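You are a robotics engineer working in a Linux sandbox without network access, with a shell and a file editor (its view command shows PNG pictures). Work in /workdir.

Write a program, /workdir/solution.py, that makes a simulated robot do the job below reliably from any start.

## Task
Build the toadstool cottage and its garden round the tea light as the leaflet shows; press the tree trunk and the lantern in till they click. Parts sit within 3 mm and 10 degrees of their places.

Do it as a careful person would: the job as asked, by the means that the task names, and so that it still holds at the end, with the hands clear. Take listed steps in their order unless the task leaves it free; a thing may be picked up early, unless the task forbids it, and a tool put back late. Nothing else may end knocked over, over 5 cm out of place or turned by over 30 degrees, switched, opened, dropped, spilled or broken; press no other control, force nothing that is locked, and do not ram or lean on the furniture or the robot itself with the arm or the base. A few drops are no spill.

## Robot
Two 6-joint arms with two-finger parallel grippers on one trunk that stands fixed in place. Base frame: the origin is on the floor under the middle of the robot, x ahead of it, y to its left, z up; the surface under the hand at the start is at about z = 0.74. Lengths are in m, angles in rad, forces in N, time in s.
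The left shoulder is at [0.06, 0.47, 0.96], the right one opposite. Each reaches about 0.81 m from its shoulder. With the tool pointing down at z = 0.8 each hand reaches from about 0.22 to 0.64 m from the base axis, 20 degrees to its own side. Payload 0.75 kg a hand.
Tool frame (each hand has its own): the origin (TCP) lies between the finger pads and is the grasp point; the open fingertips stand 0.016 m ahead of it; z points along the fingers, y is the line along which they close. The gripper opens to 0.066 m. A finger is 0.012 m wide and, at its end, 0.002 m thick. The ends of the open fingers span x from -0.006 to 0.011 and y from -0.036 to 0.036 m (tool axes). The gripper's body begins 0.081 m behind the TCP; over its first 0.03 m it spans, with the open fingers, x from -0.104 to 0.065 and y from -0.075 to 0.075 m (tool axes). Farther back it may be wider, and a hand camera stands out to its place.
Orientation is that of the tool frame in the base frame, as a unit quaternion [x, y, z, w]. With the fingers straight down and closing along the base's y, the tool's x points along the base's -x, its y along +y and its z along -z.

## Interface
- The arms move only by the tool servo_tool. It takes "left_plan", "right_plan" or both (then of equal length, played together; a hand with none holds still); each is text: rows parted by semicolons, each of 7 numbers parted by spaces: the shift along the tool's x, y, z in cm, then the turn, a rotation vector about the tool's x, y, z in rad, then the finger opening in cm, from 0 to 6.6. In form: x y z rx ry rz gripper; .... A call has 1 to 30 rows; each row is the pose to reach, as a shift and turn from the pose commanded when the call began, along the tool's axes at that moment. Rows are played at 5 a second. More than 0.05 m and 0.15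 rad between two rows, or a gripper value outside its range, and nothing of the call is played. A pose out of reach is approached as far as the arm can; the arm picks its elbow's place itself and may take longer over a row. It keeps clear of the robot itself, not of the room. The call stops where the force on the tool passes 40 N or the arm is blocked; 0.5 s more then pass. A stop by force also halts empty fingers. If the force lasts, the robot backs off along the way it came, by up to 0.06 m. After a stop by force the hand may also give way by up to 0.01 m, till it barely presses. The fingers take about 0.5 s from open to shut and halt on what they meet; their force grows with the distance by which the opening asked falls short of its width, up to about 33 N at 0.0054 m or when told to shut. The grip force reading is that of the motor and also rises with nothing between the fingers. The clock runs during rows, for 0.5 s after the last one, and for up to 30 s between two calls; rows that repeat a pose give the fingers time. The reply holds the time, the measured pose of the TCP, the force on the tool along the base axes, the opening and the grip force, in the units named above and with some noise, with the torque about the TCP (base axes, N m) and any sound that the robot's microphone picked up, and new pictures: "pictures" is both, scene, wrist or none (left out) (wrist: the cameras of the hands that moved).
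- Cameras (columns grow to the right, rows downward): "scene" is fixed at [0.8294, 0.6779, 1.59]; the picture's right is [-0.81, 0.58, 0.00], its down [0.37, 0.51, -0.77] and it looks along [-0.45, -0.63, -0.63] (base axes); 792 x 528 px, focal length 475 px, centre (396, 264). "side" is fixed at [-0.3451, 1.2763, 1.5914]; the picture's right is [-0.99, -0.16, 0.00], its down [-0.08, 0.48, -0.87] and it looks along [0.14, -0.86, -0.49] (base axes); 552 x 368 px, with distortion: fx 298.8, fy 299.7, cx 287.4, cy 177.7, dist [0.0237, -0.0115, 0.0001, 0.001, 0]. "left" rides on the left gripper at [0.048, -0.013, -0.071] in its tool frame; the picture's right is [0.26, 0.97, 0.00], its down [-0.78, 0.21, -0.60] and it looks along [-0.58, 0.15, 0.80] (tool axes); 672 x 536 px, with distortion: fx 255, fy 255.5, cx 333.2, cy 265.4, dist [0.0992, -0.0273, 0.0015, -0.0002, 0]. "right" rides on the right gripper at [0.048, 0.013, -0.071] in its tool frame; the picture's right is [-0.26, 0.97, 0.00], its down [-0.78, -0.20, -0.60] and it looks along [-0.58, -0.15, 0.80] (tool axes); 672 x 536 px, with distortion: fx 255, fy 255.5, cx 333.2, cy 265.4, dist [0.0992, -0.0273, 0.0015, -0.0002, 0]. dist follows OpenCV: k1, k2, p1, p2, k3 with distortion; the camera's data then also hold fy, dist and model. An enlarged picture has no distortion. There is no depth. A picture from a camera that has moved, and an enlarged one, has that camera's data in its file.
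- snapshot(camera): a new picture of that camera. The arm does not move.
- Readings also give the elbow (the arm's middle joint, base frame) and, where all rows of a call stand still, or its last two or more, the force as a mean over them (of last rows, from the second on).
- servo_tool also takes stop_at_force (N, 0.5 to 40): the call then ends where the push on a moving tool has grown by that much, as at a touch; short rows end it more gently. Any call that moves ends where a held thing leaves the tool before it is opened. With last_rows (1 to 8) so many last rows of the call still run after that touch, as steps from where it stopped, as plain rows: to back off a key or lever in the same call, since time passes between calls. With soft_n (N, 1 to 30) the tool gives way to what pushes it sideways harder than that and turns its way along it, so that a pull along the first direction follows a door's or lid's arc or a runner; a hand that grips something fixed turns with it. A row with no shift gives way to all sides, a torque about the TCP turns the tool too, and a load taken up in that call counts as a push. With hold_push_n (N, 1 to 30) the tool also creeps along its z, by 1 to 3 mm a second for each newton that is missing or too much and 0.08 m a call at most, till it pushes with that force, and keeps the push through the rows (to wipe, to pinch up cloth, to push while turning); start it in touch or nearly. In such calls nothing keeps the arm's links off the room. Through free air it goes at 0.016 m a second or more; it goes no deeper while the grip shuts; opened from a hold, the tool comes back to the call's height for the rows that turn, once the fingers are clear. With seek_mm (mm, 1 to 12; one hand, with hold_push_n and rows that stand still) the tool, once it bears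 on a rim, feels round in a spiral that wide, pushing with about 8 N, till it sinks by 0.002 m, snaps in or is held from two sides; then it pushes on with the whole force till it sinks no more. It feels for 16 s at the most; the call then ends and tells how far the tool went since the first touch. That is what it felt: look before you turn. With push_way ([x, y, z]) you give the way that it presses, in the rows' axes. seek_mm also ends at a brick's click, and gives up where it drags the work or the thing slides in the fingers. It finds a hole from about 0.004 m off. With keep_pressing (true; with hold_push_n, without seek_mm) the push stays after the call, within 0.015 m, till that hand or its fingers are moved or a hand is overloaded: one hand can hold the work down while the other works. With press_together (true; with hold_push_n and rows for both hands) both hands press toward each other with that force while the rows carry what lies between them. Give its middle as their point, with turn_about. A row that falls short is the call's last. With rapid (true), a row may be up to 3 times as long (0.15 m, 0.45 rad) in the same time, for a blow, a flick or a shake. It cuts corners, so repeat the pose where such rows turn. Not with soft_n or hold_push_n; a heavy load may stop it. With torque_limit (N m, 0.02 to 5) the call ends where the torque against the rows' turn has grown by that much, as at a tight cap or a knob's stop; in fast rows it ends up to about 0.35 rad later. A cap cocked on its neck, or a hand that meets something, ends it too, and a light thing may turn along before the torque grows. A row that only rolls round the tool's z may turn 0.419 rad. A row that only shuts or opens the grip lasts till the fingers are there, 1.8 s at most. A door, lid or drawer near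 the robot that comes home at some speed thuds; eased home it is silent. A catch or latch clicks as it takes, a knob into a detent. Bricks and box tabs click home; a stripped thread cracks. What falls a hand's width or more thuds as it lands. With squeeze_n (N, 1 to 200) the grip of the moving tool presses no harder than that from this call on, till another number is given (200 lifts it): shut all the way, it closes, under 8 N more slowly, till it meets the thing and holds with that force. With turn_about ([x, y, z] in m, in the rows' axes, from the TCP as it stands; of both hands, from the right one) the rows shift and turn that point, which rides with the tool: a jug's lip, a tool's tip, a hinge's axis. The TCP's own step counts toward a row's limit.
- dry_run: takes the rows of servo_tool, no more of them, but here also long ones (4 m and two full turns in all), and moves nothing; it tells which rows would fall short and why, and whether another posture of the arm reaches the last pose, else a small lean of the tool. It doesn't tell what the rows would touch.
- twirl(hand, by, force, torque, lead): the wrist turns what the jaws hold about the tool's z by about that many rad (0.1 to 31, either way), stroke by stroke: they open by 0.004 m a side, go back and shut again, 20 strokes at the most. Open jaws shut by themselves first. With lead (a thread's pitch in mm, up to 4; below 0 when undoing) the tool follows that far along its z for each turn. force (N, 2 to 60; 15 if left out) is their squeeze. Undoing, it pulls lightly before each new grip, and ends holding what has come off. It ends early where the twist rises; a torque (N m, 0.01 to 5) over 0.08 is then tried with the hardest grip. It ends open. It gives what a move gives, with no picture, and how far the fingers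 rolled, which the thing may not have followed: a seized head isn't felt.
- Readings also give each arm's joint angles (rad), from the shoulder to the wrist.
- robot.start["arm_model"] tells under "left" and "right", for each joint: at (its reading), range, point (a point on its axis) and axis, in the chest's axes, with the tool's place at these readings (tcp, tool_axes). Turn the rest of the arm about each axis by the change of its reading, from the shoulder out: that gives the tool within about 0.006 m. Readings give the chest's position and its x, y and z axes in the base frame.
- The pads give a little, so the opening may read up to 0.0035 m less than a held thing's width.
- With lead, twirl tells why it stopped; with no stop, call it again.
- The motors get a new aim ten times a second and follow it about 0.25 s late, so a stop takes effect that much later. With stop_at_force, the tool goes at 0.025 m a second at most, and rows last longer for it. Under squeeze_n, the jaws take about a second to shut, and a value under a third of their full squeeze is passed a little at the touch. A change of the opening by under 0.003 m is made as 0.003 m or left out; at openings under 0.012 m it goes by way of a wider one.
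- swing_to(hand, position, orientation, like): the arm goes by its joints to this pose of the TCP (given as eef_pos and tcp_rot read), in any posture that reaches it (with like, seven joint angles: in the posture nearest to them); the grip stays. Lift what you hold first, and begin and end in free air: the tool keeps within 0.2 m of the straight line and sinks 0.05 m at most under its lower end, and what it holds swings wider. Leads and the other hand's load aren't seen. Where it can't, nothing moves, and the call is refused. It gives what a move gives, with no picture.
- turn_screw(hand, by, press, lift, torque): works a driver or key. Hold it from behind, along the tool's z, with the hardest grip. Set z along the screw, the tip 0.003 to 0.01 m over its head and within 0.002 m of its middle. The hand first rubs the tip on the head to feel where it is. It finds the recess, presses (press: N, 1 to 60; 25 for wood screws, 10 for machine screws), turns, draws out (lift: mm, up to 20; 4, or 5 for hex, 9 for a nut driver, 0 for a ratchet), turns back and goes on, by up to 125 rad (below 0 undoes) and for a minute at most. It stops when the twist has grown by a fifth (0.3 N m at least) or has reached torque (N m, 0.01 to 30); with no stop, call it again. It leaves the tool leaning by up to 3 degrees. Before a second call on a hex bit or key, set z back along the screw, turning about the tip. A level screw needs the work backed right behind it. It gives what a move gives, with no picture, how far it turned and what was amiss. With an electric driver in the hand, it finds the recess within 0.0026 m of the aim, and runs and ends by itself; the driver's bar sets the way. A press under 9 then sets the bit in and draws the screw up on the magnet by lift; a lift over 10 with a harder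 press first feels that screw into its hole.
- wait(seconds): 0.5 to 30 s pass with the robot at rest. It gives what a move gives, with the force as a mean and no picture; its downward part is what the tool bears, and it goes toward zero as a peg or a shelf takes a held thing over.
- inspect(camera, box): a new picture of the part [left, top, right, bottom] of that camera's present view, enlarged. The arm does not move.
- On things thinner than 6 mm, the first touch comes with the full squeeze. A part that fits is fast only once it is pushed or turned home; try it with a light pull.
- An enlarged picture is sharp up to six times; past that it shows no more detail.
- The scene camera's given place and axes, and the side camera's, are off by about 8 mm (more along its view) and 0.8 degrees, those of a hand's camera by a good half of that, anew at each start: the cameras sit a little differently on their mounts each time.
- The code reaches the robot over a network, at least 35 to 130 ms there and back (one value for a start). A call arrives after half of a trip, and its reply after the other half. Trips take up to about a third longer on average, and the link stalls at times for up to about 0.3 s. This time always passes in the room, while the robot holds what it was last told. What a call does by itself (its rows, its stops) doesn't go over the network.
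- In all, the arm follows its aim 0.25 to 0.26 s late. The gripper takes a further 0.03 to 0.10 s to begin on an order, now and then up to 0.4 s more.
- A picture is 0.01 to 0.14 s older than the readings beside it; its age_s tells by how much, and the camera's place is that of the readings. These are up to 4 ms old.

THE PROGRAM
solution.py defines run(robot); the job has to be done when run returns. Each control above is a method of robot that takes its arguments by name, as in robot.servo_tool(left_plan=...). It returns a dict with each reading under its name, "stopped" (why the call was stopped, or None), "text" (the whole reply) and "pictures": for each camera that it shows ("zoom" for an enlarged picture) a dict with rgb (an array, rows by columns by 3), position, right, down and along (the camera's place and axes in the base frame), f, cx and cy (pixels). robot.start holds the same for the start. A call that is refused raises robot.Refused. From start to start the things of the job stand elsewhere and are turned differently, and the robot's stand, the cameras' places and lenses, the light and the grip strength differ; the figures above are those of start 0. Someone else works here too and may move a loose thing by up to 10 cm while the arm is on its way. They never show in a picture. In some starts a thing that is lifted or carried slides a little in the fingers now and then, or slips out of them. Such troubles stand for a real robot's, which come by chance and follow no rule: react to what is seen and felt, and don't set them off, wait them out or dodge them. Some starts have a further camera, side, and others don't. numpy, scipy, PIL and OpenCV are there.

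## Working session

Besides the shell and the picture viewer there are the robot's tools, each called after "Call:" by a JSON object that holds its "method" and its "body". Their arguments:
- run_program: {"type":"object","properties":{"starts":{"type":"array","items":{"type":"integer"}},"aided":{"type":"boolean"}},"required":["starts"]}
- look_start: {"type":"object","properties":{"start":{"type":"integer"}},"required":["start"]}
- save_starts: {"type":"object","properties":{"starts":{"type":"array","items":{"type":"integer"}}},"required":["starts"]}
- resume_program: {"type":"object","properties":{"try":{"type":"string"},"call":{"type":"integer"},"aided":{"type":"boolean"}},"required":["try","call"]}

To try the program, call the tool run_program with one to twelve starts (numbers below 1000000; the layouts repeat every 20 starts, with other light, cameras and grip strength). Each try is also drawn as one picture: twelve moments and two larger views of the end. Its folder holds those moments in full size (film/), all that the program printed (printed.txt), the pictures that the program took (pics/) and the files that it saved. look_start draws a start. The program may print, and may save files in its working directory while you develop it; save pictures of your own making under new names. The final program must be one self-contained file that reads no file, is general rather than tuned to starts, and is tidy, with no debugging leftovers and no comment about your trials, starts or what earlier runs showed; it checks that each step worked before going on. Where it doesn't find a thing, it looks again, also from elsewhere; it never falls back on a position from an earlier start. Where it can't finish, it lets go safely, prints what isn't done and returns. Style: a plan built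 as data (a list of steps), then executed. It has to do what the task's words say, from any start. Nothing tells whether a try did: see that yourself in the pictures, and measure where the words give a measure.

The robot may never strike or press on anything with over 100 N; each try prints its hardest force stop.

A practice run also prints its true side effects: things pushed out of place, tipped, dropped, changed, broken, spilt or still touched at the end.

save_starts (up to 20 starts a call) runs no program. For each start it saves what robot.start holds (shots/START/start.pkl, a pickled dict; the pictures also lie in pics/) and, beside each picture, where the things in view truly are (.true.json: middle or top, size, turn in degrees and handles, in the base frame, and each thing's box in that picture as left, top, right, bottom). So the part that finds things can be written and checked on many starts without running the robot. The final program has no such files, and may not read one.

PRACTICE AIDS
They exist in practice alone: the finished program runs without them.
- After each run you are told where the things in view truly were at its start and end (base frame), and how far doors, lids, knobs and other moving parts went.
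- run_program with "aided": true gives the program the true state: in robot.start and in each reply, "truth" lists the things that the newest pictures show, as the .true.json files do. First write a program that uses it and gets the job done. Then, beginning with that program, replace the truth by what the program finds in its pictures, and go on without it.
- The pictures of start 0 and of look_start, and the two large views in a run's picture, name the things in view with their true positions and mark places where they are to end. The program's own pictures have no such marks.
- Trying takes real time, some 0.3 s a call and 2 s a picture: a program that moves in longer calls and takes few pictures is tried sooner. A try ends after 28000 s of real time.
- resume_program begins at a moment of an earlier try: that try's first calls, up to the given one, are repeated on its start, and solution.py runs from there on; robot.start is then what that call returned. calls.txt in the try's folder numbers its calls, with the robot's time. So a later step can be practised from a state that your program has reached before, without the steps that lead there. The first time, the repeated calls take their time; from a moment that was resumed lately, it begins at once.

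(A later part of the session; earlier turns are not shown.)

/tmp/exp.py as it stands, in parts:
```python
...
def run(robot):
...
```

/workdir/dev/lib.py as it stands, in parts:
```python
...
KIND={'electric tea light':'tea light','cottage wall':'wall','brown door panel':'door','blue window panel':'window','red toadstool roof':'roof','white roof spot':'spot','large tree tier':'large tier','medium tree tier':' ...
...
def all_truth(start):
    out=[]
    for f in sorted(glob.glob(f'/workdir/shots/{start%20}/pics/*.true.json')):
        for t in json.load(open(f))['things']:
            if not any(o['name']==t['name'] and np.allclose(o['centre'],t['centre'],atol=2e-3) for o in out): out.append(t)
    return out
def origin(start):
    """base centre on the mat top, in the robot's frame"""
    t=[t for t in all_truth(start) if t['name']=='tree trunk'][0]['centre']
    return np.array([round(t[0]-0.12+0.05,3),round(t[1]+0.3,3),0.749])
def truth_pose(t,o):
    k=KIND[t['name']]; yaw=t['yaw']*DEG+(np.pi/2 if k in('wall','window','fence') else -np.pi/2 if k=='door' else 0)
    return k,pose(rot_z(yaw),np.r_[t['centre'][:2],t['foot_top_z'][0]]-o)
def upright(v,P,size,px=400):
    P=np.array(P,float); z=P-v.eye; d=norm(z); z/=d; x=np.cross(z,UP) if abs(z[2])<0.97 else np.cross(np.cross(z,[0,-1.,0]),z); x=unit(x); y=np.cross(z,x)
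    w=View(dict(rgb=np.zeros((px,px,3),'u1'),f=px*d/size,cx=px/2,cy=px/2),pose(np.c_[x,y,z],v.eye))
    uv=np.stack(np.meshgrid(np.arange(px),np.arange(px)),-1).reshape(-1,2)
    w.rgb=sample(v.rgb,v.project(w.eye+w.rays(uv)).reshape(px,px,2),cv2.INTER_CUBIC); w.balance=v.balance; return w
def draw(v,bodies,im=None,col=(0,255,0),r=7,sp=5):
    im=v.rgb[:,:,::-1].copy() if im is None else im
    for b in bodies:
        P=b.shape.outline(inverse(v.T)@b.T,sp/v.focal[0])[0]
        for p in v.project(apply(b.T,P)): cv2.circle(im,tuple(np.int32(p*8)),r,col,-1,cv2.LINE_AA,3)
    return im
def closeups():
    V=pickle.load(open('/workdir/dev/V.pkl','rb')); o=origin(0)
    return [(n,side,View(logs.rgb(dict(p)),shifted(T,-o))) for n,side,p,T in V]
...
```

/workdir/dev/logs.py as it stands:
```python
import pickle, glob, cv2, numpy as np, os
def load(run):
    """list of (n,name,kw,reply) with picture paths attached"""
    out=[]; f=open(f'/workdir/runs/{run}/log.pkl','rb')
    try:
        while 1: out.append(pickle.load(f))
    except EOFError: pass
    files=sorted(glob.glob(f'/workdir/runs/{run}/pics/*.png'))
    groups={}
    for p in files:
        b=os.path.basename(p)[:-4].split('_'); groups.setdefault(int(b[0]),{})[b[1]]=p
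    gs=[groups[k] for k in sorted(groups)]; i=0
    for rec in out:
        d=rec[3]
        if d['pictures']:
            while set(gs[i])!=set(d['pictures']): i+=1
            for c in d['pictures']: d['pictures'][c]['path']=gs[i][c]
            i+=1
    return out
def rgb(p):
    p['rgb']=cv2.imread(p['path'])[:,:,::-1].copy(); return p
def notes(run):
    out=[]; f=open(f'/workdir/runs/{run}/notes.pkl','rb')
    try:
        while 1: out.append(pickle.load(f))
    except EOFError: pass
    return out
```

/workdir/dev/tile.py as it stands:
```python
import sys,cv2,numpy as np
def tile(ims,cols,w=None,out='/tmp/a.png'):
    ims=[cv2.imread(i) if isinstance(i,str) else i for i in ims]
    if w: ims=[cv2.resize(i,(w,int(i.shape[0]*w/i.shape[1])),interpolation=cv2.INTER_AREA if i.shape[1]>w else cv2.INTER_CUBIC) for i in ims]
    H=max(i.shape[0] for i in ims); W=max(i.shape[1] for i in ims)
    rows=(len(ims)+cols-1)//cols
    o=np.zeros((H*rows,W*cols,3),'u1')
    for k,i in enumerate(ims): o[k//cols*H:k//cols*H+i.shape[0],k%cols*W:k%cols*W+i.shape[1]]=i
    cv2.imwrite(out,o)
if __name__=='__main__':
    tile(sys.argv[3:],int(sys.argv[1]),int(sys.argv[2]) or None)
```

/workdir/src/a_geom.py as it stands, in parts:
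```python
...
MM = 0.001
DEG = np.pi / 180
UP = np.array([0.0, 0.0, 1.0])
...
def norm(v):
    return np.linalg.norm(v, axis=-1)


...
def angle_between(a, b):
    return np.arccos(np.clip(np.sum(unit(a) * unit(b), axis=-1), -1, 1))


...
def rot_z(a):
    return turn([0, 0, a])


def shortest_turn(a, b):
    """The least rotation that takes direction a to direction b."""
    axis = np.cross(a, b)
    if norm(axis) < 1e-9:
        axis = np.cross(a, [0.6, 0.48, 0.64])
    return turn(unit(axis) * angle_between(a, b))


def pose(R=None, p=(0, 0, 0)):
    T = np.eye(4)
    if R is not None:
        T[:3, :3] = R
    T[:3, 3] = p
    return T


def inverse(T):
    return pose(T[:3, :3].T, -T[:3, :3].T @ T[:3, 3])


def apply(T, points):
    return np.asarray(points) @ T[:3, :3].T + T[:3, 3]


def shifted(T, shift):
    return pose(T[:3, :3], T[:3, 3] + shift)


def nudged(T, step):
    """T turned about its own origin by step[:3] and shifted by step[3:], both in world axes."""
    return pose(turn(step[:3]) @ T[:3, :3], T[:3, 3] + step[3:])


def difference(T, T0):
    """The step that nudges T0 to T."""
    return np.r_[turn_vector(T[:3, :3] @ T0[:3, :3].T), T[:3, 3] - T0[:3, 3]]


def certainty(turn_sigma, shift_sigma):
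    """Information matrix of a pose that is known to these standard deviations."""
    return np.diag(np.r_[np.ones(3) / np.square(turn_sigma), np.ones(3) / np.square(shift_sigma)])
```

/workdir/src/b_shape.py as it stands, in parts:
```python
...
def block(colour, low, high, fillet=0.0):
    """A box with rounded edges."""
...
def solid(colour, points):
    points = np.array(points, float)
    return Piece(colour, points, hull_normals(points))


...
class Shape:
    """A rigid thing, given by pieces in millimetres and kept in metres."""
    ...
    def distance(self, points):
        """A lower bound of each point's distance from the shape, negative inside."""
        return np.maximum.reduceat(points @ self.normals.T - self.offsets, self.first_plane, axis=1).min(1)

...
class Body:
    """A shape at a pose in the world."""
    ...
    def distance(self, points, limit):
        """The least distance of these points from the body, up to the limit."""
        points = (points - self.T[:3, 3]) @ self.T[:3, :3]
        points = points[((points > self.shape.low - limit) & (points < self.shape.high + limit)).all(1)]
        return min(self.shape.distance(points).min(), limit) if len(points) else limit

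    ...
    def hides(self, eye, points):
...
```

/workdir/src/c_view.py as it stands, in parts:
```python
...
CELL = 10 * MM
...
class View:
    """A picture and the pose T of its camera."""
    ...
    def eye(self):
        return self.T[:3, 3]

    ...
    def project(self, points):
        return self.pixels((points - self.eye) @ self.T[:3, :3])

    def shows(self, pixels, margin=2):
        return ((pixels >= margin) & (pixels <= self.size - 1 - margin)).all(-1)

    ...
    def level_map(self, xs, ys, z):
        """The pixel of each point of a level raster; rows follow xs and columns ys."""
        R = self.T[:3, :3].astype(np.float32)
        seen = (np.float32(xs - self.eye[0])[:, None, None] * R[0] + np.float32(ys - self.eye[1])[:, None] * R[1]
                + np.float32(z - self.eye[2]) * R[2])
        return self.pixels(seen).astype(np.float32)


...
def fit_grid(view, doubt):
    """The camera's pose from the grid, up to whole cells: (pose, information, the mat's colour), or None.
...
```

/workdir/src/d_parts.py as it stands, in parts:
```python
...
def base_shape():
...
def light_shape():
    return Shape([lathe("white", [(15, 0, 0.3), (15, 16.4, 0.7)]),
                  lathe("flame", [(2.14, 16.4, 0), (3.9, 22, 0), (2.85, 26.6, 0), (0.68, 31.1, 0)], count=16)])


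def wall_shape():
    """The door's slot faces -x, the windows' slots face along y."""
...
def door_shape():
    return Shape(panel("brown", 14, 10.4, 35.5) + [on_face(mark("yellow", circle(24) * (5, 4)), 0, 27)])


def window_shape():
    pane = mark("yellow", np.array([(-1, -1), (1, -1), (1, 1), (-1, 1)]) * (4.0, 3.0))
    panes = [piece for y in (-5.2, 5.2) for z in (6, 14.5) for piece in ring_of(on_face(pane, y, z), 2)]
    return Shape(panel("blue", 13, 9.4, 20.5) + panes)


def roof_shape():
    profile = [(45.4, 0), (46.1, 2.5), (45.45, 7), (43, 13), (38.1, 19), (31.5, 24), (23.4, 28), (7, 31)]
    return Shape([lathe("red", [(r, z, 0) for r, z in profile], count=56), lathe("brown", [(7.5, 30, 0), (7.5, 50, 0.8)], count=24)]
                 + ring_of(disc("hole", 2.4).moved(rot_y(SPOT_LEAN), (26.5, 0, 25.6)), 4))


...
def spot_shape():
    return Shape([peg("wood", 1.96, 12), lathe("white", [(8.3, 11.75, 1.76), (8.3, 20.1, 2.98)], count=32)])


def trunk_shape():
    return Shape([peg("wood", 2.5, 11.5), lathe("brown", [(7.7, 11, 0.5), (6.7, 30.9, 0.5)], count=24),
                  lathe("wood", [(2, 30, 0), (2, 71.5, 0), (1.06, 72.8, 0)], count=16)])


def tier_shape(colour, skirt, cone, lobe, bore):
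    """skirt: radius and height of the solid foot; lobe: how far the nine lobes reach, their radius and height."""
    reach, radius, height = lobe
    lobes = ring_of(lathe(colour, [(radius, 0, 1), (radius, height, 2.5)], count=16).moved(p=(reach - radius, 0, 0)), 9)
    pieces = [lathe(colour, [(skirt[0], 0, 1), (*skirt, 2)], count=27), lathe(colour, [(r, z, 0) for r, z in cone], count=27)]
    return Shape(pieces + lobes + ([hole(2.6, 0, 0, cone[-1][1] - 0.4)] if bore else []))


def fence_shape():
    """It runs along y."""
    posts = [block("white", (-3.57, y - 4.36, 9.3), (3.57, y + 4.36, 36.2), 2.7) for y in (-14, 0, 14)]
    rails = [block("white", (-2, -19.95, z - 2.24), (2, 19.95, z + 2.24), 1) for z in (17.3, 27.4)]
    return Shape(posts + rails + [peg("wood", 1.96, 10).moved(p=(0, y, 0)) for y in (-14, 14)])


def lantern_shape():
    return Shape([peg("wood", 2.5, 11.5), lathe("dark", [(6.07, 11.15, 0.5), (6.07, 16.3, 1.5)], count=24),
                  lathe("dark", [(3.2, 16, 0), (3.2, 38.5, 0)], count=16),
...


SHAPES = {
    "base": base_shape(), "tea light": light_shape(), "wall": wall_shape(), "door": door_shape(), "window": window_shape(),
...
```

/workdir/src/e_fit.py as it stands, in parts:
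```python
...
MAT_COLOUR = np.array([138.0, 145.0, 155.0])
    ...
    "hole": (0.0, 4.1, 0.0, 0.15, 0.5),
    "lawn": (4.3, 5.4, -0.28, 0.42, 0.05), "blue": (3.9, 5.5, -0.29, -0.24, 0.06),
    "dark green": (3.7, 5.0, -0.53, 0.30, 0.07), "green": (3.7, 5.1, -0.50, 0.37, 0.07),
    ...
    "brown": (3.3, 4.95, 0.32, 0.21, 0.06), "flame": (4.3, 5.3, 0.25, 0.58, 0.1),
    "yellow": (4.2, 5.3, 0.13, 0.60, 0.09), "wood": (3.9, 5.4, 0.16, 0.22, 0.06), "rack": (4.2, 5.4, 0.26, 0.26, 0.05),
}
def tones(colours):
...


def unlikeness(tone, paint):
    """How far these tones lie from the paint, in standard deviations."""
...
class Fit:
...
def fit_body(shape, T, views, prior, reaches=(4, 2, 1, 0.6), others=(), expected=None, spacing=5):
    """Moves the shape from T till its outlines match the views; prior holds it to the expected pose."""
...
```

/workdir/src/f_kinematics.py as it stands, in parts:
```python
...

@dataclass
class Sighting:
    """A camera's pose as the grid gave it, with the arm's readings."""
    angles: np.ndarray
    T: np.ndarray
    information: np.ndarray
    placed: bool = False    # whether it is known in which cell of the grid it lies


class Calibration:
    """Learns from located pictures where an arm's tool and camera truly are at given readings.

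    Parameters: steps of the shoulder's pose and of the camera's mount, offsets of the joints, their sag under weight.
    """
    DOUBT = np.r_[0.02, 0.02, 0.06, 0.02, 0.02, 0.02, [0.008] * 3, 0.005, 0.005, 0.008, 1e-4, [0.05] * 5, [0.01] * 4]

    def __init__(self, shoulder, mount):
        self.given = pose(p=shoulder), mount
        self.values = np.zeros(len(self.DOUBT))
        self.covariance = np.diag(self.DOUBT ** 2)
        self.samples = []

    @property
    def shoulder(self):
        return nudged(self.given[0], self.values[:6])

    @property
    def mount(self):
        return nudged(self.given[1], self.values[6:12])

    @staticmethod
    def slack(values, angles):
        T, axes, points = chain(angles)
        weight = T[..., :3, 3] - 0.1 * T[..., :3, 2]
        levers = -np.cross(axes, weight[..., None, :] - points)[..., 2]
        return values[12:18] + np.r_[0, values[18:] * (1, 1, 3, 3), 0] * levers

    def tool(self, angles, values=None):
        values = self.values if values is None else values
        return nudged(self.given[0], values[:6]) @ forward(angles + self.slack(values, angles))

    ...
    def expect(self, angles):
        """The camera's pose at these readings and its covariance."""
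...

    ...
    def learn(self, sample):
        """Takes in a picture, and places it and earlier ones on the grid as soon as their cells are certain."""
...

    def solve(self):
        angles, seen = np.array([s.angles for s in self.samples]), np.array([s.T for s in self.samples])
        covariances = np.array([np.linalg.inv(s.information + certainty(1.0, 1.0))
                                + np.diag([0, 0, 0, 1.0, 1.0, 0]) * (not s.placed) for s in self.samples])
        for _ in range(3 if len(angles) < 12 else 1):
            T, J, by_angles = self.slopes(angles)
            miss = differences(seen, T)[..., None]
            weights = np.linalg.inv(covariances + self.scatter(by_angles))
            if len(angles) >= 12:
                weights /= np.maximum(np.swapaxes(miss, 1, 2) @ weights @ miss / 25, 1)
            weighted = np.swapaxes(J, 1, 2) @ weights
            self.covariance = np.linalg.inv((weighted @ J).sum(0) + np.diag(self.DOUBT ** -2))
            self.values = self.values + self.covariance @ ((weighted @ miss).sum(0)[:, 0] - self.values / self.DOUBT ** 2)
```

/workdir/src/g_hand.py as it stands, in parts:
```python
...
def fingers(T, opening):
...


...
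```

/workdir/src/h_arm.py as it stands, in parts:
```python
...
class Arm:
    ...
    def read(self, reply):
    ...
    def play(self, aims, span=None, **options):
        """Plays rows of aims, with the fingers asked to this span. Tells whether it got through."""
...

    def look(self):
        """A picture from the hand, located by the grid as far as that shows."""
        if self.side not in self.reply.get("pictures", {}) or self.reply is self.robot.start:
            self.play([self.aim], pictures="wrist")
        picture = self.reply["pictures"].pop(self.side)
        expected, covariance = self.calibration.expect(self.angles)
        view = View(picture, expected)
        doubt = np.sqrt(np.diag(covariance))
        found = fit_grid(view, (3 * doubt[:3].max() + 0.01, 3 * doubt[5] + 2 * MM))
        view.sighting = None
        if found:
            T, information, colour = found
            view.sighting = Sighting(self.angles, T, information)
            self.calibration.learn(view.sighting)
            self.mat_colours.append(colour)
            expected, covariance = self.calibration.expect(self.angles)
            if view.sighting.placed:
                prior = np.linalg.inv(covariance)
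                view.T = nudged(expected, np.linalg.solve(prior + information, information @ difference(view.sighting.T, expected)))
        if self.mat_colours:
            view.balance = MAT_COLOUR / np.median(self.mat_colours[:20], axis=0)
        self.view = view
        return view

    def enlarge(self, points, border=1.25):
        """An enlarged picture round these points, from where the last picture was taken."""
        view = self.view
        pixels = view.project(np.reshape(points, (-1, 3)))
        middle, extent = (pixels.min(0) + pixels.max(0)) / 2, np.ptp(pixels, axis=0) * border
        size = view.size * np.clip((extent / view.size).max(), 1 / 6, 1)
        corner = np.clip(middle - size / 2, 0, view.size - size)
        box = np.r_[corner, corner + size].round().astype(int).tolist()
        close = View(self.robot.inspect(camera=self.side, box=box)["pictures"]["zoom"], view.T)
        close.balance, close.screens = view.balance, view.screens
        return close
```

```bash
cd /workdir && python - <<'E'
s=open('src/h_arm.py').read()
a=s.index('    def look(self):'); b=s.index('    def enlarge(')
s=s[:a]+'''    def look(self):
        """A picture from the hand, located by the grid as far as that shows."""
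        if self.side not in self.reply.get("pictures", {}) or self.reply is self.robot.start:
            self.play([self.aim], pictures="wrist")
        expected, covariance = self.calibration.expect(self.angles)
        view = self.view = View(self.reply["pictures"].pop(self.side), expected)
        view.angles, view.opening, view.sighting = self.angles, self.opening, None
        doubt = np.sqrt(np.diag(covariance))
        found = fit_grid(view, (3 * doubt[:3].max() + 0.01, 3 * doubt[5] + 2 * MM))
        if found:
            view.sighting = Sighting(self.angles, *found[:2])
            self.calibration.learn(view.sighting)
            self.mat_colours.append(found[2])
        return self.locate(view)

    def locate(self, view):
        """Gives the view the pose that the grid and the calibration agree on."""
        view.T, covariance = self.calibration.expect(view.angles)
        if view.sighting and view.sighting.placed:
            information, miss = view.sighting.information, difference(view.sighting.T, view.T)
            view.T = nudged(view.T, np.linalg.solve(np.linalg.inv(covariance) + information, information @ miss))
        if self.mat_colours:
            view.balance = MAT_COLOUR / np.median(self.mat_colours[:20], axis=0)
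        view.tool = view.T @ inverse(self.calibration.mount)
        view.screens = fingers(view.tool, view.opening)
        return view

'''+s[b:]
open('src/h_arm.py','w').write(s)
s=open('src/f_kinematics.py').read()
s=s.replace('''    def solve(self):''','''    def shift(self, cells):
        """Counts the grid's cells from another origin."""
        self.given = shifted(self.given[0], cells), self.given[1]
        for sample in self.samples:
            sample.T = shifted(sample.T, cells)

    def solve(self):''')
open('src/f_kinematics.py','w').write(s)
s=open('src/d_parts.py').read()
a=s.index('SHAPES = {')
s=s[:a]+'''@dataclass
class Kind:
    shape: Shape
    paint: str              # by which it is looked for
    count: int
    turns: int              # how often it repeats itself round its z axis
    rests: list             # those of its own directions that may point down when it lies about
    grips: list = ()        # the point between the fingertips, the axis they close along, its width, a cost


ROUND = 36
FOOT, HEAD, FACE, BACK, EDGE, OTHER_EDGE = (0, 0, -1), (0, 0, 1), (1, 0, 0), (-1, 0, 0), (0, 1, 0), (0, -1, 0)


def across(*levels):
    """Grips across the axis of a round thing, each given by its height and the width there."""
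    return [((0, 0, z), EDGE, width, 0.0) for z, width in levels]


def panel_grips(height, aside, width):
    return ([((0, y, height - 4), FACE, 14, abs(y) * 0.03) for y in (-aside, 0, aside)]
            + [((0, 0, z), EDGE, width, 1.5) for z in (height - 4, height / 2)])


WALL_GRIPS = ([((0, 0, 14), EDGE, 56.2, 0.0)]
              + [((x, 0, z), EDGE, 56.2, 0.3) for x in (-18, 18) for z in (24, 42)]
              + [((0, y, z), FACE, 56.2, 0.3) for y in (-19, 19) for z in (24, 42)] + [((24.55, 0, 44), FACE, 7.1, 1.0)])

KINDS = {
    "base": Kind(base_shape(), "lawn", 1, 1, [FOOT]),
    "roof": Kind(roof_shape(), "red", 1, 4, [FOOT], across((43, 15), (47, 15))),
    "rack": Kind(Shape([block("rack", (-16, -93.2, 0), (16, 93.2, 14), 1)]), "rack", 2, 2, [FOOT]),
    "block": Kind(Shape([block("rack", (-17, -17.5, 0), (17, 17.5, 14), 1)]), "rack", 1, 4, [FOOT]),
    "wall": Kind(wall_shape(), "cream", 1, 1, [FOOT, FACE, BACK, EDGE, OTHER_EDGE], WALL_GRIPS),
    "tea light": Kind(light_shape(), "flame", 1, ROUND, [FOOT, FACE], across((13, 30), (9, 30))),
    "large tier": Kind(tier_shape("dark green", (22, 8), [(19, 8), (13.7, 14), (5, 16)], (23.4, 7.6, 8.2), True),
                       "dark green", 1, 9, [FOOT, (0.4, 0, 1)], across((6.5, 46))),
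    "medium tier": Kind(tier_shape("green", (17, 8), [(14.5, 7), (11.2, 12), (5, 15)], (18.35, 5.25, 8.3), True),
                        "green", 1, 9, [FOOT, (0.5, 0, 1)], across((6.5, 36))),
    "small tier": Kind(tier_shape("light green", (12.25, 6.2), [(11.4, 7), (6.52, 17), (2.8, 25)], (13.5, 3.7, 6.8), False),
                       "light green", 1, 9, [FOOT, (1, 0, 0.55)], across((6.5, 26.5))),
    "window": Kind(window_shape(), "blue", 2, 2, [FOOT, FACE, EDGE], panel_grips(20.5, 6, 26)),
    "door": Kind(door_shape(), "brown", 1, 1, [FOOT, BACK, FACE, EDGE, OTHER_EDGE], panel_grips(35.5, 7, 28)),
    "lantern": Kind(lantern_shape(), "yellow", 1, ROUND, [(1, 0, -0.063), FOOT], across((16, 12.1), (24, 6.4), (46, 13.6), (53, 17))),
    "trunk": Kind(trunk_shape(), "brown", 1, ROUND, [FOOT, FACE], across((28, 13.8), (22, 14.4))),
    "fence": Kind(fence_shape(), "white", 2, 2, [FOOT, FACE], [((0, 0, 32), FACE, 7.1, 0.0), ((0, 0, 29), EDGE, 39.9, 0.5)]),
    "spot": Kind(spot_shape(), "white", 4, ROUND, [FOOT, HEAD, FACE, (1, 0, -0.55)], across((17, 16.6))),
}
'''
open('src/d_parts.py','w').write(s)
E
cat > src/i_world.py <<'E'


# ---------------------------------------------------------------- finding things

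MAT_SIZE, MAT_THICKNESS = np.array([0.32, 0.68]), 9 * MM
WORKSPACE = np.array([[0.2, -0.52], [0.76, 0.48]])
CONFIRMED = 0.5                     # the score from which a fit is believed


class Thing(Body):
    def __init__(self, name, T):
        super().__init__(KINDS[name].shape, T)
        self.name, self.kind = name, KINDS[name]


class Volume:
    """For each cell of a box over the table, the share of the views that show each paint there."""
    STEP = 3 * MM
    PAINTS = sorted({kind.paint for kind in KINDS.values()} | {"mat"})

    def __init__(self, views, bounds, top=0.055):
        xs, ys = (np.arange(low, high, self.STEP) for low, high in np.transpose(bounds))
        self.axes = xs, ys, np.arange(-6 * MM, top, self.STEP)
        votes = np.zeros([len(axis) for axis in self.axes] + [len(self.PAINTS) + 1], np.float32)
        for view in views:
            likeness = self.likeness(view)
            for k, z in enumerate(self.axes[2]):
                pixels = view.level_map(xs, ys, z)
                away = (xs[:, None] - view.eye[0]) ** 2 + (ys - view.eye[1]) ** 2
                i, j = np.nonzero(view.shows(pixels) & (away < min(0.36, 3 * (view.eye[2] - z)) ** 2))
                u, v = (pixels[i, j] / 2 + 0.25).astype(int).T
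                votes[i, j, k] += likeness[v, u]
        self.shares = dict(zip(self.PAINTS, np.moveaxis(votes[..., :-1] / np.maximum(votes[..., -1:] + 0.5, 2.5), -1, 0)))

    def likeness(self, view):
        """Per pixel of the halved picture: how like each paint it is and, last, whether it is free of the fingers."""
        tone = tones(cv2.resize(view.rgb, None, fx=0.5, fy=0.5, interpolation=cv2.INTER_AREA) * np.float32(view.balance))
        apart = np.stack([unlikeness(tone, PAINTS[paint]) for paint in self.PAINTS + ["table"]], -1)
        like = np.clip(1 + (apart.min(-1, keepdims=True) - apart) / 2, 0, 1) / (1 + (apart / 3.5) ** 4)
        like[..., -1] = 1
        for finger in view.screens:
            for piece in finger.shape.pieces:
                corners = cv2.convexHull(np.int32(view.project(apply(finger.T, piece.points * MM)) / 2))
                like[cv2.fillConvexPoly(np.zeros(like.shape[:2], np.uint8), corners, 1) > 0] = 0
        return like

    def point(self, cell):
        return np.array([axis[k] for axis, k in zip(self.axes, cell)])

    def peaks(self, paint, size):
        """The places where a lump of this paint and size is likeliest, best first."""
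        smooth = ndimage.gaussian_filter(self.shares[paint], size / 3.5 / self.STEP, mode="nearest", truncate=2.5)
        cells = np.argwhere((smooth == ndimage.maximum_filter(smooth, 5)) & (smooth > 0.12))
        return [self.point(cell) for cell in cells[np.argsort(-smooth[tuple(cells.T)])]]

    def erase(self, body):
        window = tuple(slice(*np.searchsorted(axis, middle + np.array([-1.2, 1.2]) * body.shape.radius))
                       for axis, middle in zip(self.axes, body.centre))
        points = np.stack(np.meshgrid(*(axis[part] for axis, part in zip(self.axes, window)), indexing="ij"), -1)
        local = apply(inverse(body.T), points)
        near = ((local > body.shape.low - 3 * MM) & (local < body.shape.high + 3 * MM)).all(-1)
        if near.any():
            near[near] = np.concatenate([body.shape.distance(part) for part in np.array_split(local[near], 10) if len(part)]) < 4 * MM
        for share in self.shares.values():
            share[window][near] = 0

    def mat(self):
        """The mat's least and greatest corner."""
        shares = ndimage.uniform_filter(self.shares["mat"][..., 2], np.round(MAT_SIZE / self.STEP).astype(int), mode="constant")
        middle = self.point(np.unravel_index(shares.argmax(), shares.shape))
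        return np.array([middle - MAT_SIZE / 2, middle + MAT_SIZE / 2])


def best_views(views, point, count, others=()):
    """Those of the views that show the point from near by and from different sides."""
    def clear(view):
        return (view.shows(view.project(point), 10) and (point - view.eye) @ view.T[:3, 2] > 0.03
                and not any(body.hides(view.eye, point[None])[0] for body in [*view.screens, *others]))
    left, chosen = [view for view in views if clear(view)], []
    while left and len(chosen) < count:
        left.sort(key=lambda view: norm(view.eye - point) * (1 + sum(
            np.exp(-angle_between(view.eye - point, other.eye - point) / 0.35) for other in chosen)))
        chosen.append(left.pop(0))
    return chosen


def painted_part(kind):
    """The middle and the size of the pieces that a kind is looked for by."""
    points = np.vstack([piece.points for piece in kind.shape.pieces if piece.colour == kind.paint]) * MM
    return (points.min(0) + points.max(0)) / 2, np.ptp(points, axis=0)


def recognise(kind, place, views, others):
    """The best fit of a kind whose painted part lies about at this place."""
    shape, middle = kind.shape, painted_part(kind)[0]
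    prior, reach = certainty(12 * DEG, 6 * MM), max(7, 0.15 * shape.radius / MM)
    best, spacing = Fit(np.eye(4), prior, 0.0, 0), 5 + 3 * (shape.radius > 0.04)
    for rest in kind.rests:
        period = 360 / kind.turns if rest in (FOOT, HEAD) else 360
        tried = []
        for yaw in np.arange(0, period, 15 if period < 360 else 20):
            R = rot_z(yaw * DEG) @ shortest_turn(rest, -UP)
            tried.append(fit_body(shape, pose(R, place - R @ middle), views[:4], prior, (reach, 0.6 * reach, 2), others, spacing=1.5 * spacing))
        for fit in sorted(tried, key=lambda fit: -fit.score)[:4]:
            fit = fit_body(shape, fit.T, views, prior, (4, 2.5, 1.5, 0.8), others, spacing=spacing)
            best = max(best, fit, key=lambda fit: fit.score)
        if best.score > 0.7:
            break
    return best


def find(name, count, volume, views, others):
    """Up to so many things of a kind that stand clear of the others."""
    kind, found = KINDS[name], []
    for place in volume.peaks(kind.paint, painted_part(kind)[1])[:count + 4]:
        if any(other.distance(place[None], 1) < 0 for other in [*others, *(thing for _, thing in found)]):
            continue
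        near = [other for other in others if norm(other.centre - place) < other.shape.radius + 0.12]
        chosen = best_views(views, place, 7, near)
        fit = recognise(kind, place, chosen, near) if len(chosen) > 1 else None
        print('   ',name,place*1e3,len(chosen),fit and '%.2f %d'%(fit.score,fit.count))
        if fit and fit.score > 0.7 * CONFIRMED:
            thing = Thing(name, fit.T)
            rivals = [(score, other) for score, other in found if norm(other.centre - thing.centre) < kind.shape.radius]
            if all(score < fit.score for score, _ in rivals):
                found = [entry for entry in found if entry not in rivals] + [(fit.score, thing)]
        if sum(score > 1.2 * CONFIRMED for score, _ in found) >= count:
            break
    return [thing for _, thing in sorted(found, key=lambda entry: -entry[0])[:count]]
E
cat >> dev/lib.py <<'E'
SHAPES={k:v.shape for k,v in KINDS.items()}
def survey_views(run,n=24):
    """replays the survey pictures of a run: arms, {side: views}"""
    L=logs.load(run); st=L[0][3]
    for p in st['pictures'].values(): logs.rgb(p)
    class R: start=st
    arms={s:Arm(R,s) for s in('left','right')}; V={s:[] for s in arms}
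    for rec in L[1:]:
        for s in arms:
            if s in rec[3]['pictures'] and sum(map(len,V.values()))<n:
                logs.rgb(rec[3]['pictures'][s]); arms[s].read(rec[3]); V[s].append(arms[s].look())
    for s in arms:
        for v in V[s]: arms[s].locate(v)
    return arms,V
E
cat > dev/t_find.py <<'E'
from lib import *
import io,contextlib
def process(run,verbose=False):
    start=int(run.split('start')[1]); t0=time.time(); f=f'/tmp/sv_{run}.pkl'
    arms,V=survey_views(run); t1=time.time(); out=io.StringIO()
    with contextlib.redirect_stdout(out):
        B={s:find('base',1,Volume(V[s],[[0.35,-0.25],[0.7,0.2]],0.025),V[s],[]) for s in V}
        d=B['left'][0].T[:3,3]-B['right'][0].T[:3,3]; cells=np.round(d/CELL)*CELL*(1,1,0); arms['right'].calibration.shift(cells)
        for v in V['right']: arms['right'].locate(v)
        views=V['left']+V['right']; t2=time.time(); vol=Volume(views,WORKSPACE); mat=vol.mat(); t3=time.time(); things=[]
        for name,kind in KINDS.items():
            new=find(name,kind.count,vol,views,things)
            for t in new: vol.erase(t)
            things+=new
    if verbose: print(out.getvalue())
    o=origin(start)-things[0].T[:3,3]*(1,1,0); msg=[]
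    for t in all_truth(start):
        if t['name'] not in KIND: continue
        k,T=truth_pose(t,o); c=np.array(t['centre'])-o; m=[x for x in things if x.name==k]
        if not m: msg.append(k+' MISSING'); continue
        x=min(m,key=lambda x:norm(x.centre-c)); e=norm(x.centre-c)*1e3; tilt=angle_between(x.T[:3,2],UP)/DEG
        per=360/KINDS[k].turns; yaw=(difference(x.T,T)[2]/DEG+per/2)%per-per/2 if per>50 and tilt<5 else 0
        if e>2 or abs(tilt-t['tilt'])>4 or abs(yaw)>3: msg.append(f"{k} e={e:.1f} tilt {tilt:.0f}/{t['tilt']} yaw {yaw:.0f}")
    sc={}
    for x in things: sc.setdefault(x.name,[]).append(fit_body(x.shape,x.T,best_views(views,x.centre,7,[y for y in things if y is not x]),certainty(0.01,1e-3),(0.8,),things[:0]+[y for y in things if y is not x]).score)
    print(run,'placed',sum(bool(v.sighting and v.sighting.placed) for v in views),'tie',(d-cells)*1e3,'mat',(mat.mean(0)-things[0].T[:2,3])*1e3,'t %.0f %.0f %.0f %.0f'%(t1-t0,t2-t1,t3-t2,time.time()-t3),msg)
    print('    ',' '.join(k[:6]+':'+','.join('%.2f'%s for s in v) for k,v in sc.items()),'LACK' ,[k for k in KINDS if len(sc.get(k,[]))<KINDS[k].count])
    pickle.dump(dict(things=[(x.name,x.T) for x in things],mat=mat,cal={s:(a.calibration.given,a.calibration.values) for s,a in arms.items()},cells=cells),open(f'/workdir/dev/w_{start%20}.pkl','wb'))
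    return things,views,vol
if __name__=='__main__':
    for r in sys.argv[2:]: process(r,sys.argv[1]=='v')
E
dev/py dev/t_find.py v 012_start1
```

```text
    base [467. -85.  18.] 4 0.44 432
    base [698. -97.   9.] 7 0.08 370
    base [ 473. -106.   -3.] 4 0.72 531
    base [ 467. -103.   12.] 7 0.62 864
    roof [ 446. -274.   -6.] 7 0.85 516
    rack [539. 131.   9.] 7 0.84 292
    rack [ 539. -322.    3.] 7 0.71 339
    block [ 458. -382.    3.] 7 0.65 148
    wall [440. 101.  21.] 7 0.80 484
    tea light [575. 479.  -6.] 7 0.14 130
    tea light [ 596. -211.   -6.] 7 0.14 163
    tea light [ 332. -337.   21.] 7 0.74 185
    large tier [464. 233.   3.] 7 0.90 309
    medium tier [ 473. -442.   -3.] 6 0.68 154
    small tier [446. 164.   3.] 5 0.87 124
    window [269.  44.  15.] 5 0.52 194
    window [602. 113.  -6.] 7 0.27 364
    window [311.   2.  54.] 3 0.06 117
    window [263.  17.  54.] 4 0.11 118
    window [296. 149.  54.] 6 0.10 219
    door [ 311. -259.   18.] 6 0.84 174
    lantern [ 596. -211.    0.] 7 0.61 215
    trunk [578. 479.   9.] 6 0.22 146
    trunk [ 536. -388.   27.] 7 0.56 190
    trunk [224. 347.   9.] 5 0.10 131
    trunk [716. 197.  21.] 7 0.16 167
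    trunk [218. 152.  -6.] 6 0.09 128
    fence [662. -97.  -6.] 7 0.15 243
    fence [ 701. -121.   54.] 7 0.15 200
    fence [671. -40.  -6.] 7 0.22 197
    fence [668. -52.  -6.] 7 0.21 207
    fence [722. -28.  54.] 7 0.12 212
    fence [698. 125.  -6.] 7 0.21 156
    spot [ 707. -106.   54.] 7 0.16 80
    spot [662. -91.   0.] 7 0.20 98
    spot [692. 128.  12.] 7 0.16 89
    spot [665. -43.  12.] 7 0.20 90
    spot [704. -13.  54.] 7 0.21 79
    spot [ 641. -181.   12.] 7 0.20 95
    spot [731.  23.  54.] 7 0.10 92
    spot [677.  44.   9.] 7 0.20 95

012_start1 placed 23 tie [-0.19 -1.18 -0.2 ] mat [-50.88  -1.03] t 7 3 3 32 ['window e=346.2 tilt 1/90 yaw 20', 'spot MISSING', 'spot MISSING', 'spot MISSING', 'spot MISSING', 'fence MISSING', 'fence MISSING']
     base:0.64 roof:0.87 rack:0.85,0.68 block:0.66 wall:0.78 tea li:0.74 large :0.90 medium:0.67 small :0.86 window:0.52 door:0.84 lanter:0.65 trunk:0.55 LACK ['window', 'fence', 'spot']
```

```bash
cd /workdir && cat > /tmp/t.py <<'E'
from lib import *
arms,V=survey_views('012_start1'); w=pickle.load(open('dev/w_1.pkl','rb')); arms['right'].calibration.shift(w['cells'])
for v in V['right']: arms['right'].locate(v)
views=V['left']+V['right']; vol=Volume(views,WORKSPACE)
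ims=[cv2.applyColorMap(np.uint8(255*vol.shares[p][...,2:10].max(2)[::-1,::-1]),cv2.COLORMAP_VIRIDIS) for p in('white','cream','brown','flame')]
ims=[cv2.resize(i,(660,370)) for i in ims]
b=Body(SHAPES['window'],pose(p=[0.602,0.113,-0.012]))
row=[upright(v,b.centre,0.06,330).rgb[:,:,::-1] for v in best_views(views,b.centre,4)]
tile(ims+[np.hstack(row[:2]),np.hstack(row[2:])],2)
E
dev/py /tmp/t.py
```

```text
(no output)
```

View /tmp/a.png

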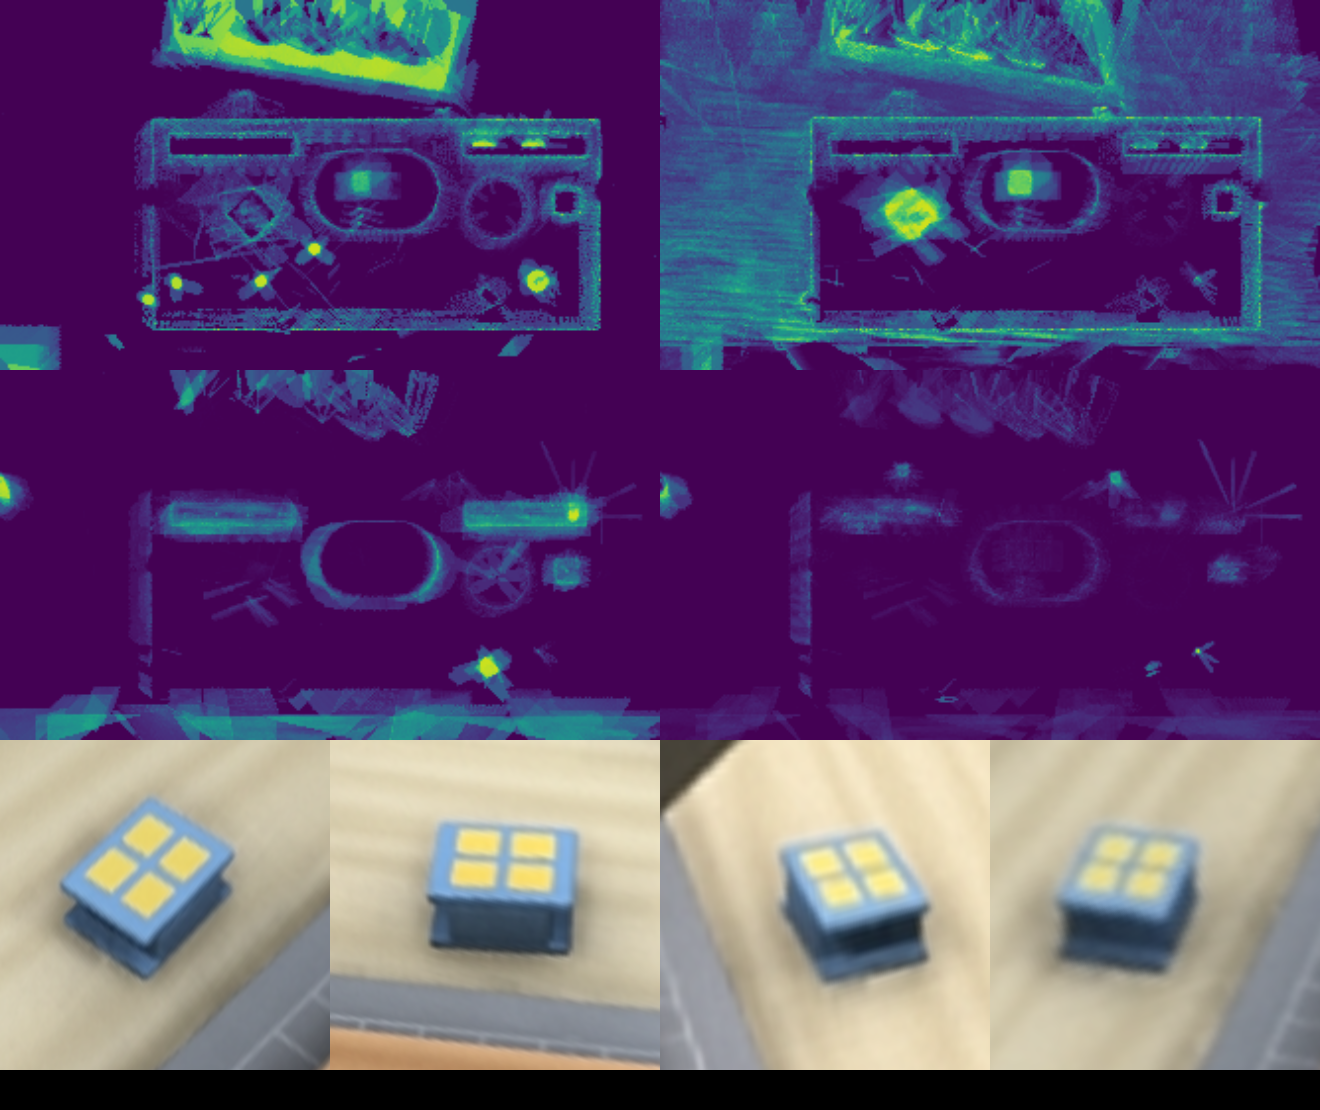

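```bash
cd /workdir && cat > /tmp/t.py <<'E'
from lib import *
ims=[]
for s in (1,2,8,12):
    arms,V=survey_views(f'012_start{s}'); views=V['left']; o=origin(s)
    vol=Volume(views,[[o[0]+0.1,o[1]-0.25],[o[0]+0.36,o[1]+0.35]],0.12)
    w=vol.shares['white']; j=int(0.3/0.003)
    ims.append(np.hstack([cv2.resize(cv2.applyColorMap(np.uint8(255*w[...,0:3].max(2)[::-1,::-1]),cv2.COLORMAP_VIRIDIS),None,fx=3,fy=3),
       cv2.resize(cv2.applyColorMap(np.uint8(255*w[:,j+30:j+36].mean(1)[::-1]),cv2.COLORMAP_VIRIDIS),None,fx=3,fy=3)]))
tile(ims,2)
E
dev/py /tmp/t.py
```

```text
(no output)
```

View /tmp/a.png

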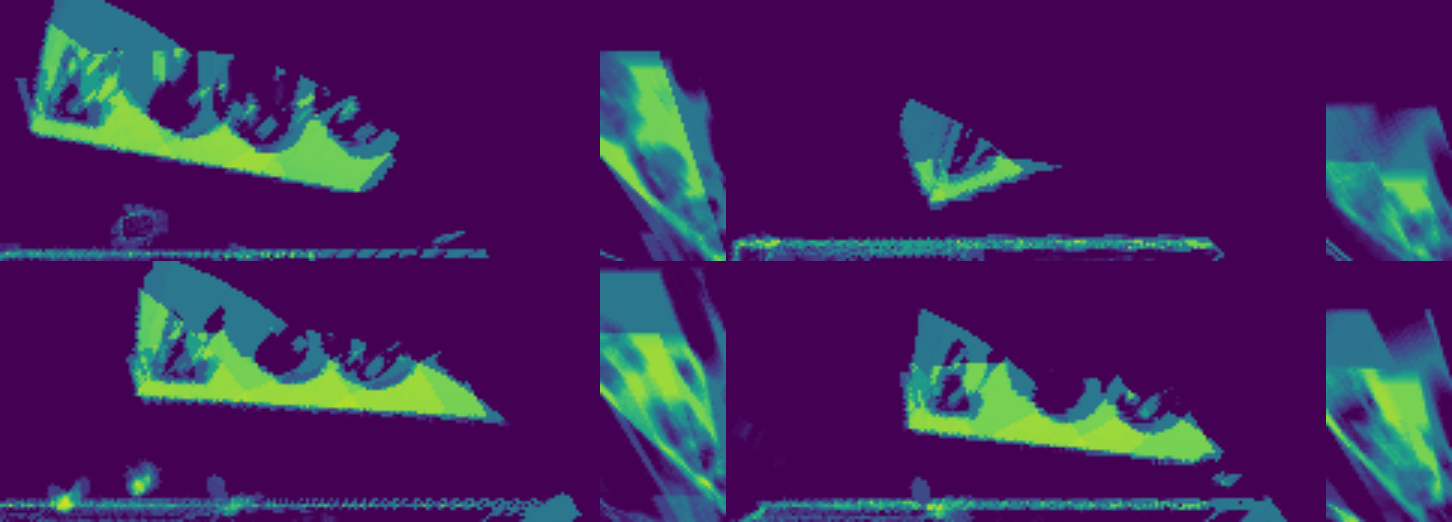

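```bash
cd /workdir && python - <<'E'
s=open('src/i_world.py').read()
s=s.replace('''        smooth = ndimage.gaussian_filter(self.shares[paint], size / 3.5 / self.STEP, mode="nearest", truncate=2.5)
        cells = np.argwhere((smooth == ndimage.maximum_filter(smooth, 5)) & (smooth > 0.12))
''','''        smooth = ndimage.gaussian_filter(self.shares[paint], size / 3.5 / self.STEP, mode="nearest", truncate=2.5)
        width = 2 * int(size.max() / self.STEP) + 5
        smooth -= ndimage.uniform_filter(smooth, (width, width, 1))
        cells = np.argwhere((smooth == ndimage.maximum_filter(smooth, 5)) & (smooth > 0.1))
''')
s=s.replace('''        return np.array([middle - MAT_SIZE / 2, middle + MAT_SIZE / 2])
''','''        return np.array([middle - MAT_SIZE / 2, middle + MAT_SIZE / 2])

    def leaflets(self, beyond):
        """Wedges over the large white areas beyond this x, where a leaflet leans away on its stand."""
        white = ndimage.binary_opening((self.shares["white"][..., :2].max(2) > 0.35) & (self.axes[0] > beyond)[:, None], np.ones((3, 3)))
        areas, count = ndimage.label(white)
        wedges = []
        for cells in (np.argwhere(areas == k + 1) for k in range(count)):
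            if np.ptp(cells[:, 1]) * self.STEP > 0.08:
                foot = np.array([[*self.point(cell), -MAT_THICKNESS] for cell in cells[ConvexHull(cells).vertices]])
                corners = np.vstack([foot, *(foot + (0.18, y, z) for y in (-0.07, 0.07) for z in (0, 0.17))])
                wedges.append(Body(Shape([solid("white", corners / MM)]), np.eye(4)))
        return wedges
''')
s=s.replace("def recognise(kind, place, views, others):","def recognise(kind, place, views, others, floor):")
s=s.replace('''            tried.append(fit_body(shape, pose(R, place - R @ middle), views[:4]''','''            T = pose(R, place - R @ middle)
            T[2, 3] += max(floor - apply(T, shape.points)[:, 2].min(), 0)
            tried.append(fit_body(shape, T, views[:4]''')
s=s.replace("def find(name, count, volume, views, others):","def find(name, count, volume, views, others, floor):").replace("recognise(kind, place, chosen, near) if","recognise(kind, place, chosen, near, floor(place)) if")
open('src/i_world.py','w').write(s)
s=open('src/e_fit.py').read()
s=s.replace('"blue": (3.9, 5.5,','"blue": (3.4, 5.5,').replace('"yellow": (4.2, 5.3,','"yellow": (4.2, 5.45,')
open('src/e_fit.py','w').write(s)
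s=open('dev/t_find.py').read()
s=s.replace("V[s],[]) for","V[s],[],lambda p:0) for").replace("things=[]\n","things=[]\n        stand=vol.leaflets(mat[1,0]+0.01); [vol.erase(b) for b in stand]; floor=lambda p:0 if ((p[:2]>mat[0])&(p[:2]<mat[1])).all() else -0.009\n").replace("views,things)\n","views,things+stand,floor)\n").replace("mat=mat,","mat=mat,stand=[b.shape.points for b in stand],")
open('dev/t_find.py','w').write(s)
E
(dev/py dev/t_find.py q 012_start{1,2,4,5} > /tmp/o1 2>&1 &  dev/py dev/t_find.py q 012_start{6,8,12,15} > /tmp/o2 2>&1; wait); cat /tmp/o1 /tmp/o2
```

```text
012_start1 placed 23 tie [-0.19 -1.18 -0.2 ] mat [-50.88  -1.03] t 8 3 3 33 ['fence e=74.9 tilt 1/0 yaw 0']
     base:0.64 roof:0.87 rack:0.85,0.69 block:0.65 wall:0.78 tea li:0.74 large :0.90 medium:0.67 small :0.86 window:0.60,0.51 door:0.84 lanter:0.66 trunk:0.55 fence:0.73 spot:0.69,0.68,0.68,0.57 LACK ['fence']
012_start2 placed 24 tie [ 0.04 -0.35 -0.03] mat [-49.91  -1.  ] t 6 3 3 51 ['wall MISSING']
     base:0.64 roof:0.80 rack:0.83,0.90 block:0.00 tea li:0.60 large :0.84 medium:0.70 small :0.77 window:0.56,0.52 door:0.82 lanter:0.60 trunk:0.63 fence:0.59,0.59 spot:0.67,0.57,0.54,0.48 LACK ['wall']
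012_start4 placed 24 tie [-0.05 -0.27  0.12] mat [-50.91   0.07] t 7 3 3 47 ['wall MISSING', 'door e=0.4 tilt 0/0 yaw 180', 'spot e=2.9 tilt 45/20 yaw 0']
     base:0.72 roof:0.88 rack:0.87,0.83 block:0.00 tea li:0.72 large :0.89 medium:0.74 small :0.85 window:0.57,0.46 door:0.88 lanter:0.66 trunk:0.67 fence:0.69,0.68 spot:0.77,0.68,0.58,0.54 LACK ['wall']
012_start5 placed 24 tie [ 0.03 -0.32  0.03] mat [-50.88   0.99] t 6 2 2 26 ['fence e=74.9 tilt 2/0 yaw -0']
     base:0.68 roof:0.88 rack:0.75,0.74 block:0.00 wall:0.73 tea li:0.72 large :0.88 medium:0.82 small :0.77 window:0.66,0.55 door:0.86 lanter:0.56 trunk:0.66 fence:0.75 spot:0.74,0.71,0.66,0.57 LACK ['fence']
Traceback (most recent call last):
  File "/workdir/dev/t_find.py", line 32, in <module>
    for r in sys.argv[2:]: process(r,sys.argv[1]=='v')
                           ~~~~~~~^^^^^^^^^^^^^^^^^^^^
  File "/workdir/dev/t_find.py", line 8, in process
    d=B['left'][0].T[:3,3]-B['right'][0].T[:3,3]; cells=np.round(d/CELL)*CELL*(1,1,0); arms['right'].calibration.shift(cells)
      ~~~~~~~~~^^^
IndexError: list index out of range
```

```bash
cd /workdir && sed -i 's/        B={s:find/        B={s:find/; s/        d=B\[/        if not all(B.values()): sys.stderr.write(out.getvalue())\n        d=B[/' dev/t_find.py; (dev/py dev/t_find.py v 012_start2 2>&1 | grep -E "base|block|wall|fence" > /tmp/o1 &  dev/py dev/t_find.py v 012_start6 2>&1 | head > /tmp/o2;  dev/py dev/t_find.py v 012_start5 2>&1 | grep -E "fence|block" >> /tmp/o2; wait); cat /tmp/o1 /tmp/o2
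```

```text
    base [569.  -7.  15.] 4 0.51 556
    base [566. -16.  12.] 7 0.50 709
    base [575. -13.  12.] 7 0.60 933
    block [ 566. -289.    6.] 7 0.59 216
    block [638. 293.  24.] 7 0.71 64
    wall [377. 269.  30.] 7 0.15 558
    wall [758. 173.  54.] 7 0.13 300
    wall [ 302. -256.   54.] 5 0.10 291
    wall [ 263. -466.   54.] 5 0.05 231
    wall [ 350. -148.   -6.] 7 0.13 409
    fence [ 650. -163.   30.] 7 0.59 162
    fence [ 650. -241.   30.] 7 0.60 173
    fence [422.  20.  15.] 7 0.10 216
    fence [512. 266.  15.] 7 0.12 263
    fence [626. 326.  12.] 7 0.13 186
    fence [758.  68.   6.] 7 0.28 148
012_start2 placed 24 tie [ 0.04 -0.35 -0.03] mat [-49.91  -1.  ] t 7 2 3 49 ['wall MISSING']
     base:0.64 roof:0.80 rack:0.83,0.90 block:0.00 tea li:0.60 large :0.84 medium:0.70 small :0.77 window:0.56,0.52 door:0.82 lanter:0.60 trunk:0.63 fence:0.59,0.59 spot:0.67,0.57,0.54,0.48 LACK ['wall']
    base [542. -34.  -6.] 5 0.08 620
    base [521. -16.  -3.] 6 0.60 651
Traceback (most recent call last):
  File "/workdir/dev/t_find.py", line 33, in <module>
    for r in sys.argv[2:]: process(r,sys.argv[1]=='v')
                           ~~~~~~~^^^^^^^^^^^^^^^^^^^^
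  File "/workdir/dev/t_find.py", line 9, in process
    d=B['left'][0].T[:3,3]-B['right'][0].T[:3,3]; cells=np.round(d/CELL)*CELL*(1,1,0); arms['right'].calibration.shift(cells)
      ~~~~~~~~~^^^
IndexError: list index out of range
    block [ 515. -280.    6.] 7 0.54 213
    block [590. 299.  24.] 7 0.62 120
    fence [ 599. -232.   30.] 7 0.76 211
    fence [710. -91.  12.] 7 0.21 223
    fence [ 698. -157.   12.] 7 0.24 136
    fence [725. -28.  12.] 7 0.22 179
    fence [ 704. -121.    9.] 7 0.26 161
    fence [719. -52.   9.] 7 0.23 180
012_start5 placed 24 tie [ 0.03 -0.32  0.03] mat [-50.88   0.99] t 8 3 3 30 ['fence e=74.9 tilt 2/0 yaw -0']
     base:0.68 roof:0.88 rack:0.75,0.74 block:0.00 wall:0.73 tea li:0.72 large :0.88 medium:0.82 small :0.77 window:0.66,0.55 door:0.86 lanter:0.56 trunk:0.66 fence:0.75 spot:0.74,0.71,0.66,0.57 LACK ['fence']
```

```bash
cd /workdir && cat > /tmp/t.py <<'E'
from lib import *
C=closeups(); o=origin(0); TT=[truth_pose(t,o) for t in all_truth(0) if t['name'] in KIND]
ims=[]
for name,n in(('door',5),('small tier',3),('large tier',2),('medium tier',2)):
    T=[T for k,T in TT if k==name][0]; b=Body(SHAPES[name],T)
    vs=[v for _,_,v in C if v.shows(v.project(b.centre),30) and (b.centre-v.eye)@v.T[:3,2]>0]
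    vs.sort(key=lambda v:norm(v.eye-b.centre)/v.focal[0]); 
    f=fit_body(b.shape,T,vs[:6],certainty([0.01,0.01,0.3],2e-3)); b=Body(b.shape,f.T)
    for v in vs[:n]:
        w=upright(v,b.centre,b.shape.radius*2.1,330); ims.append(draw(w,[b],r=6,sp=9))
tile(ims,4)
E
dev/py /tmp/t.py
```

```text
(no output)
```

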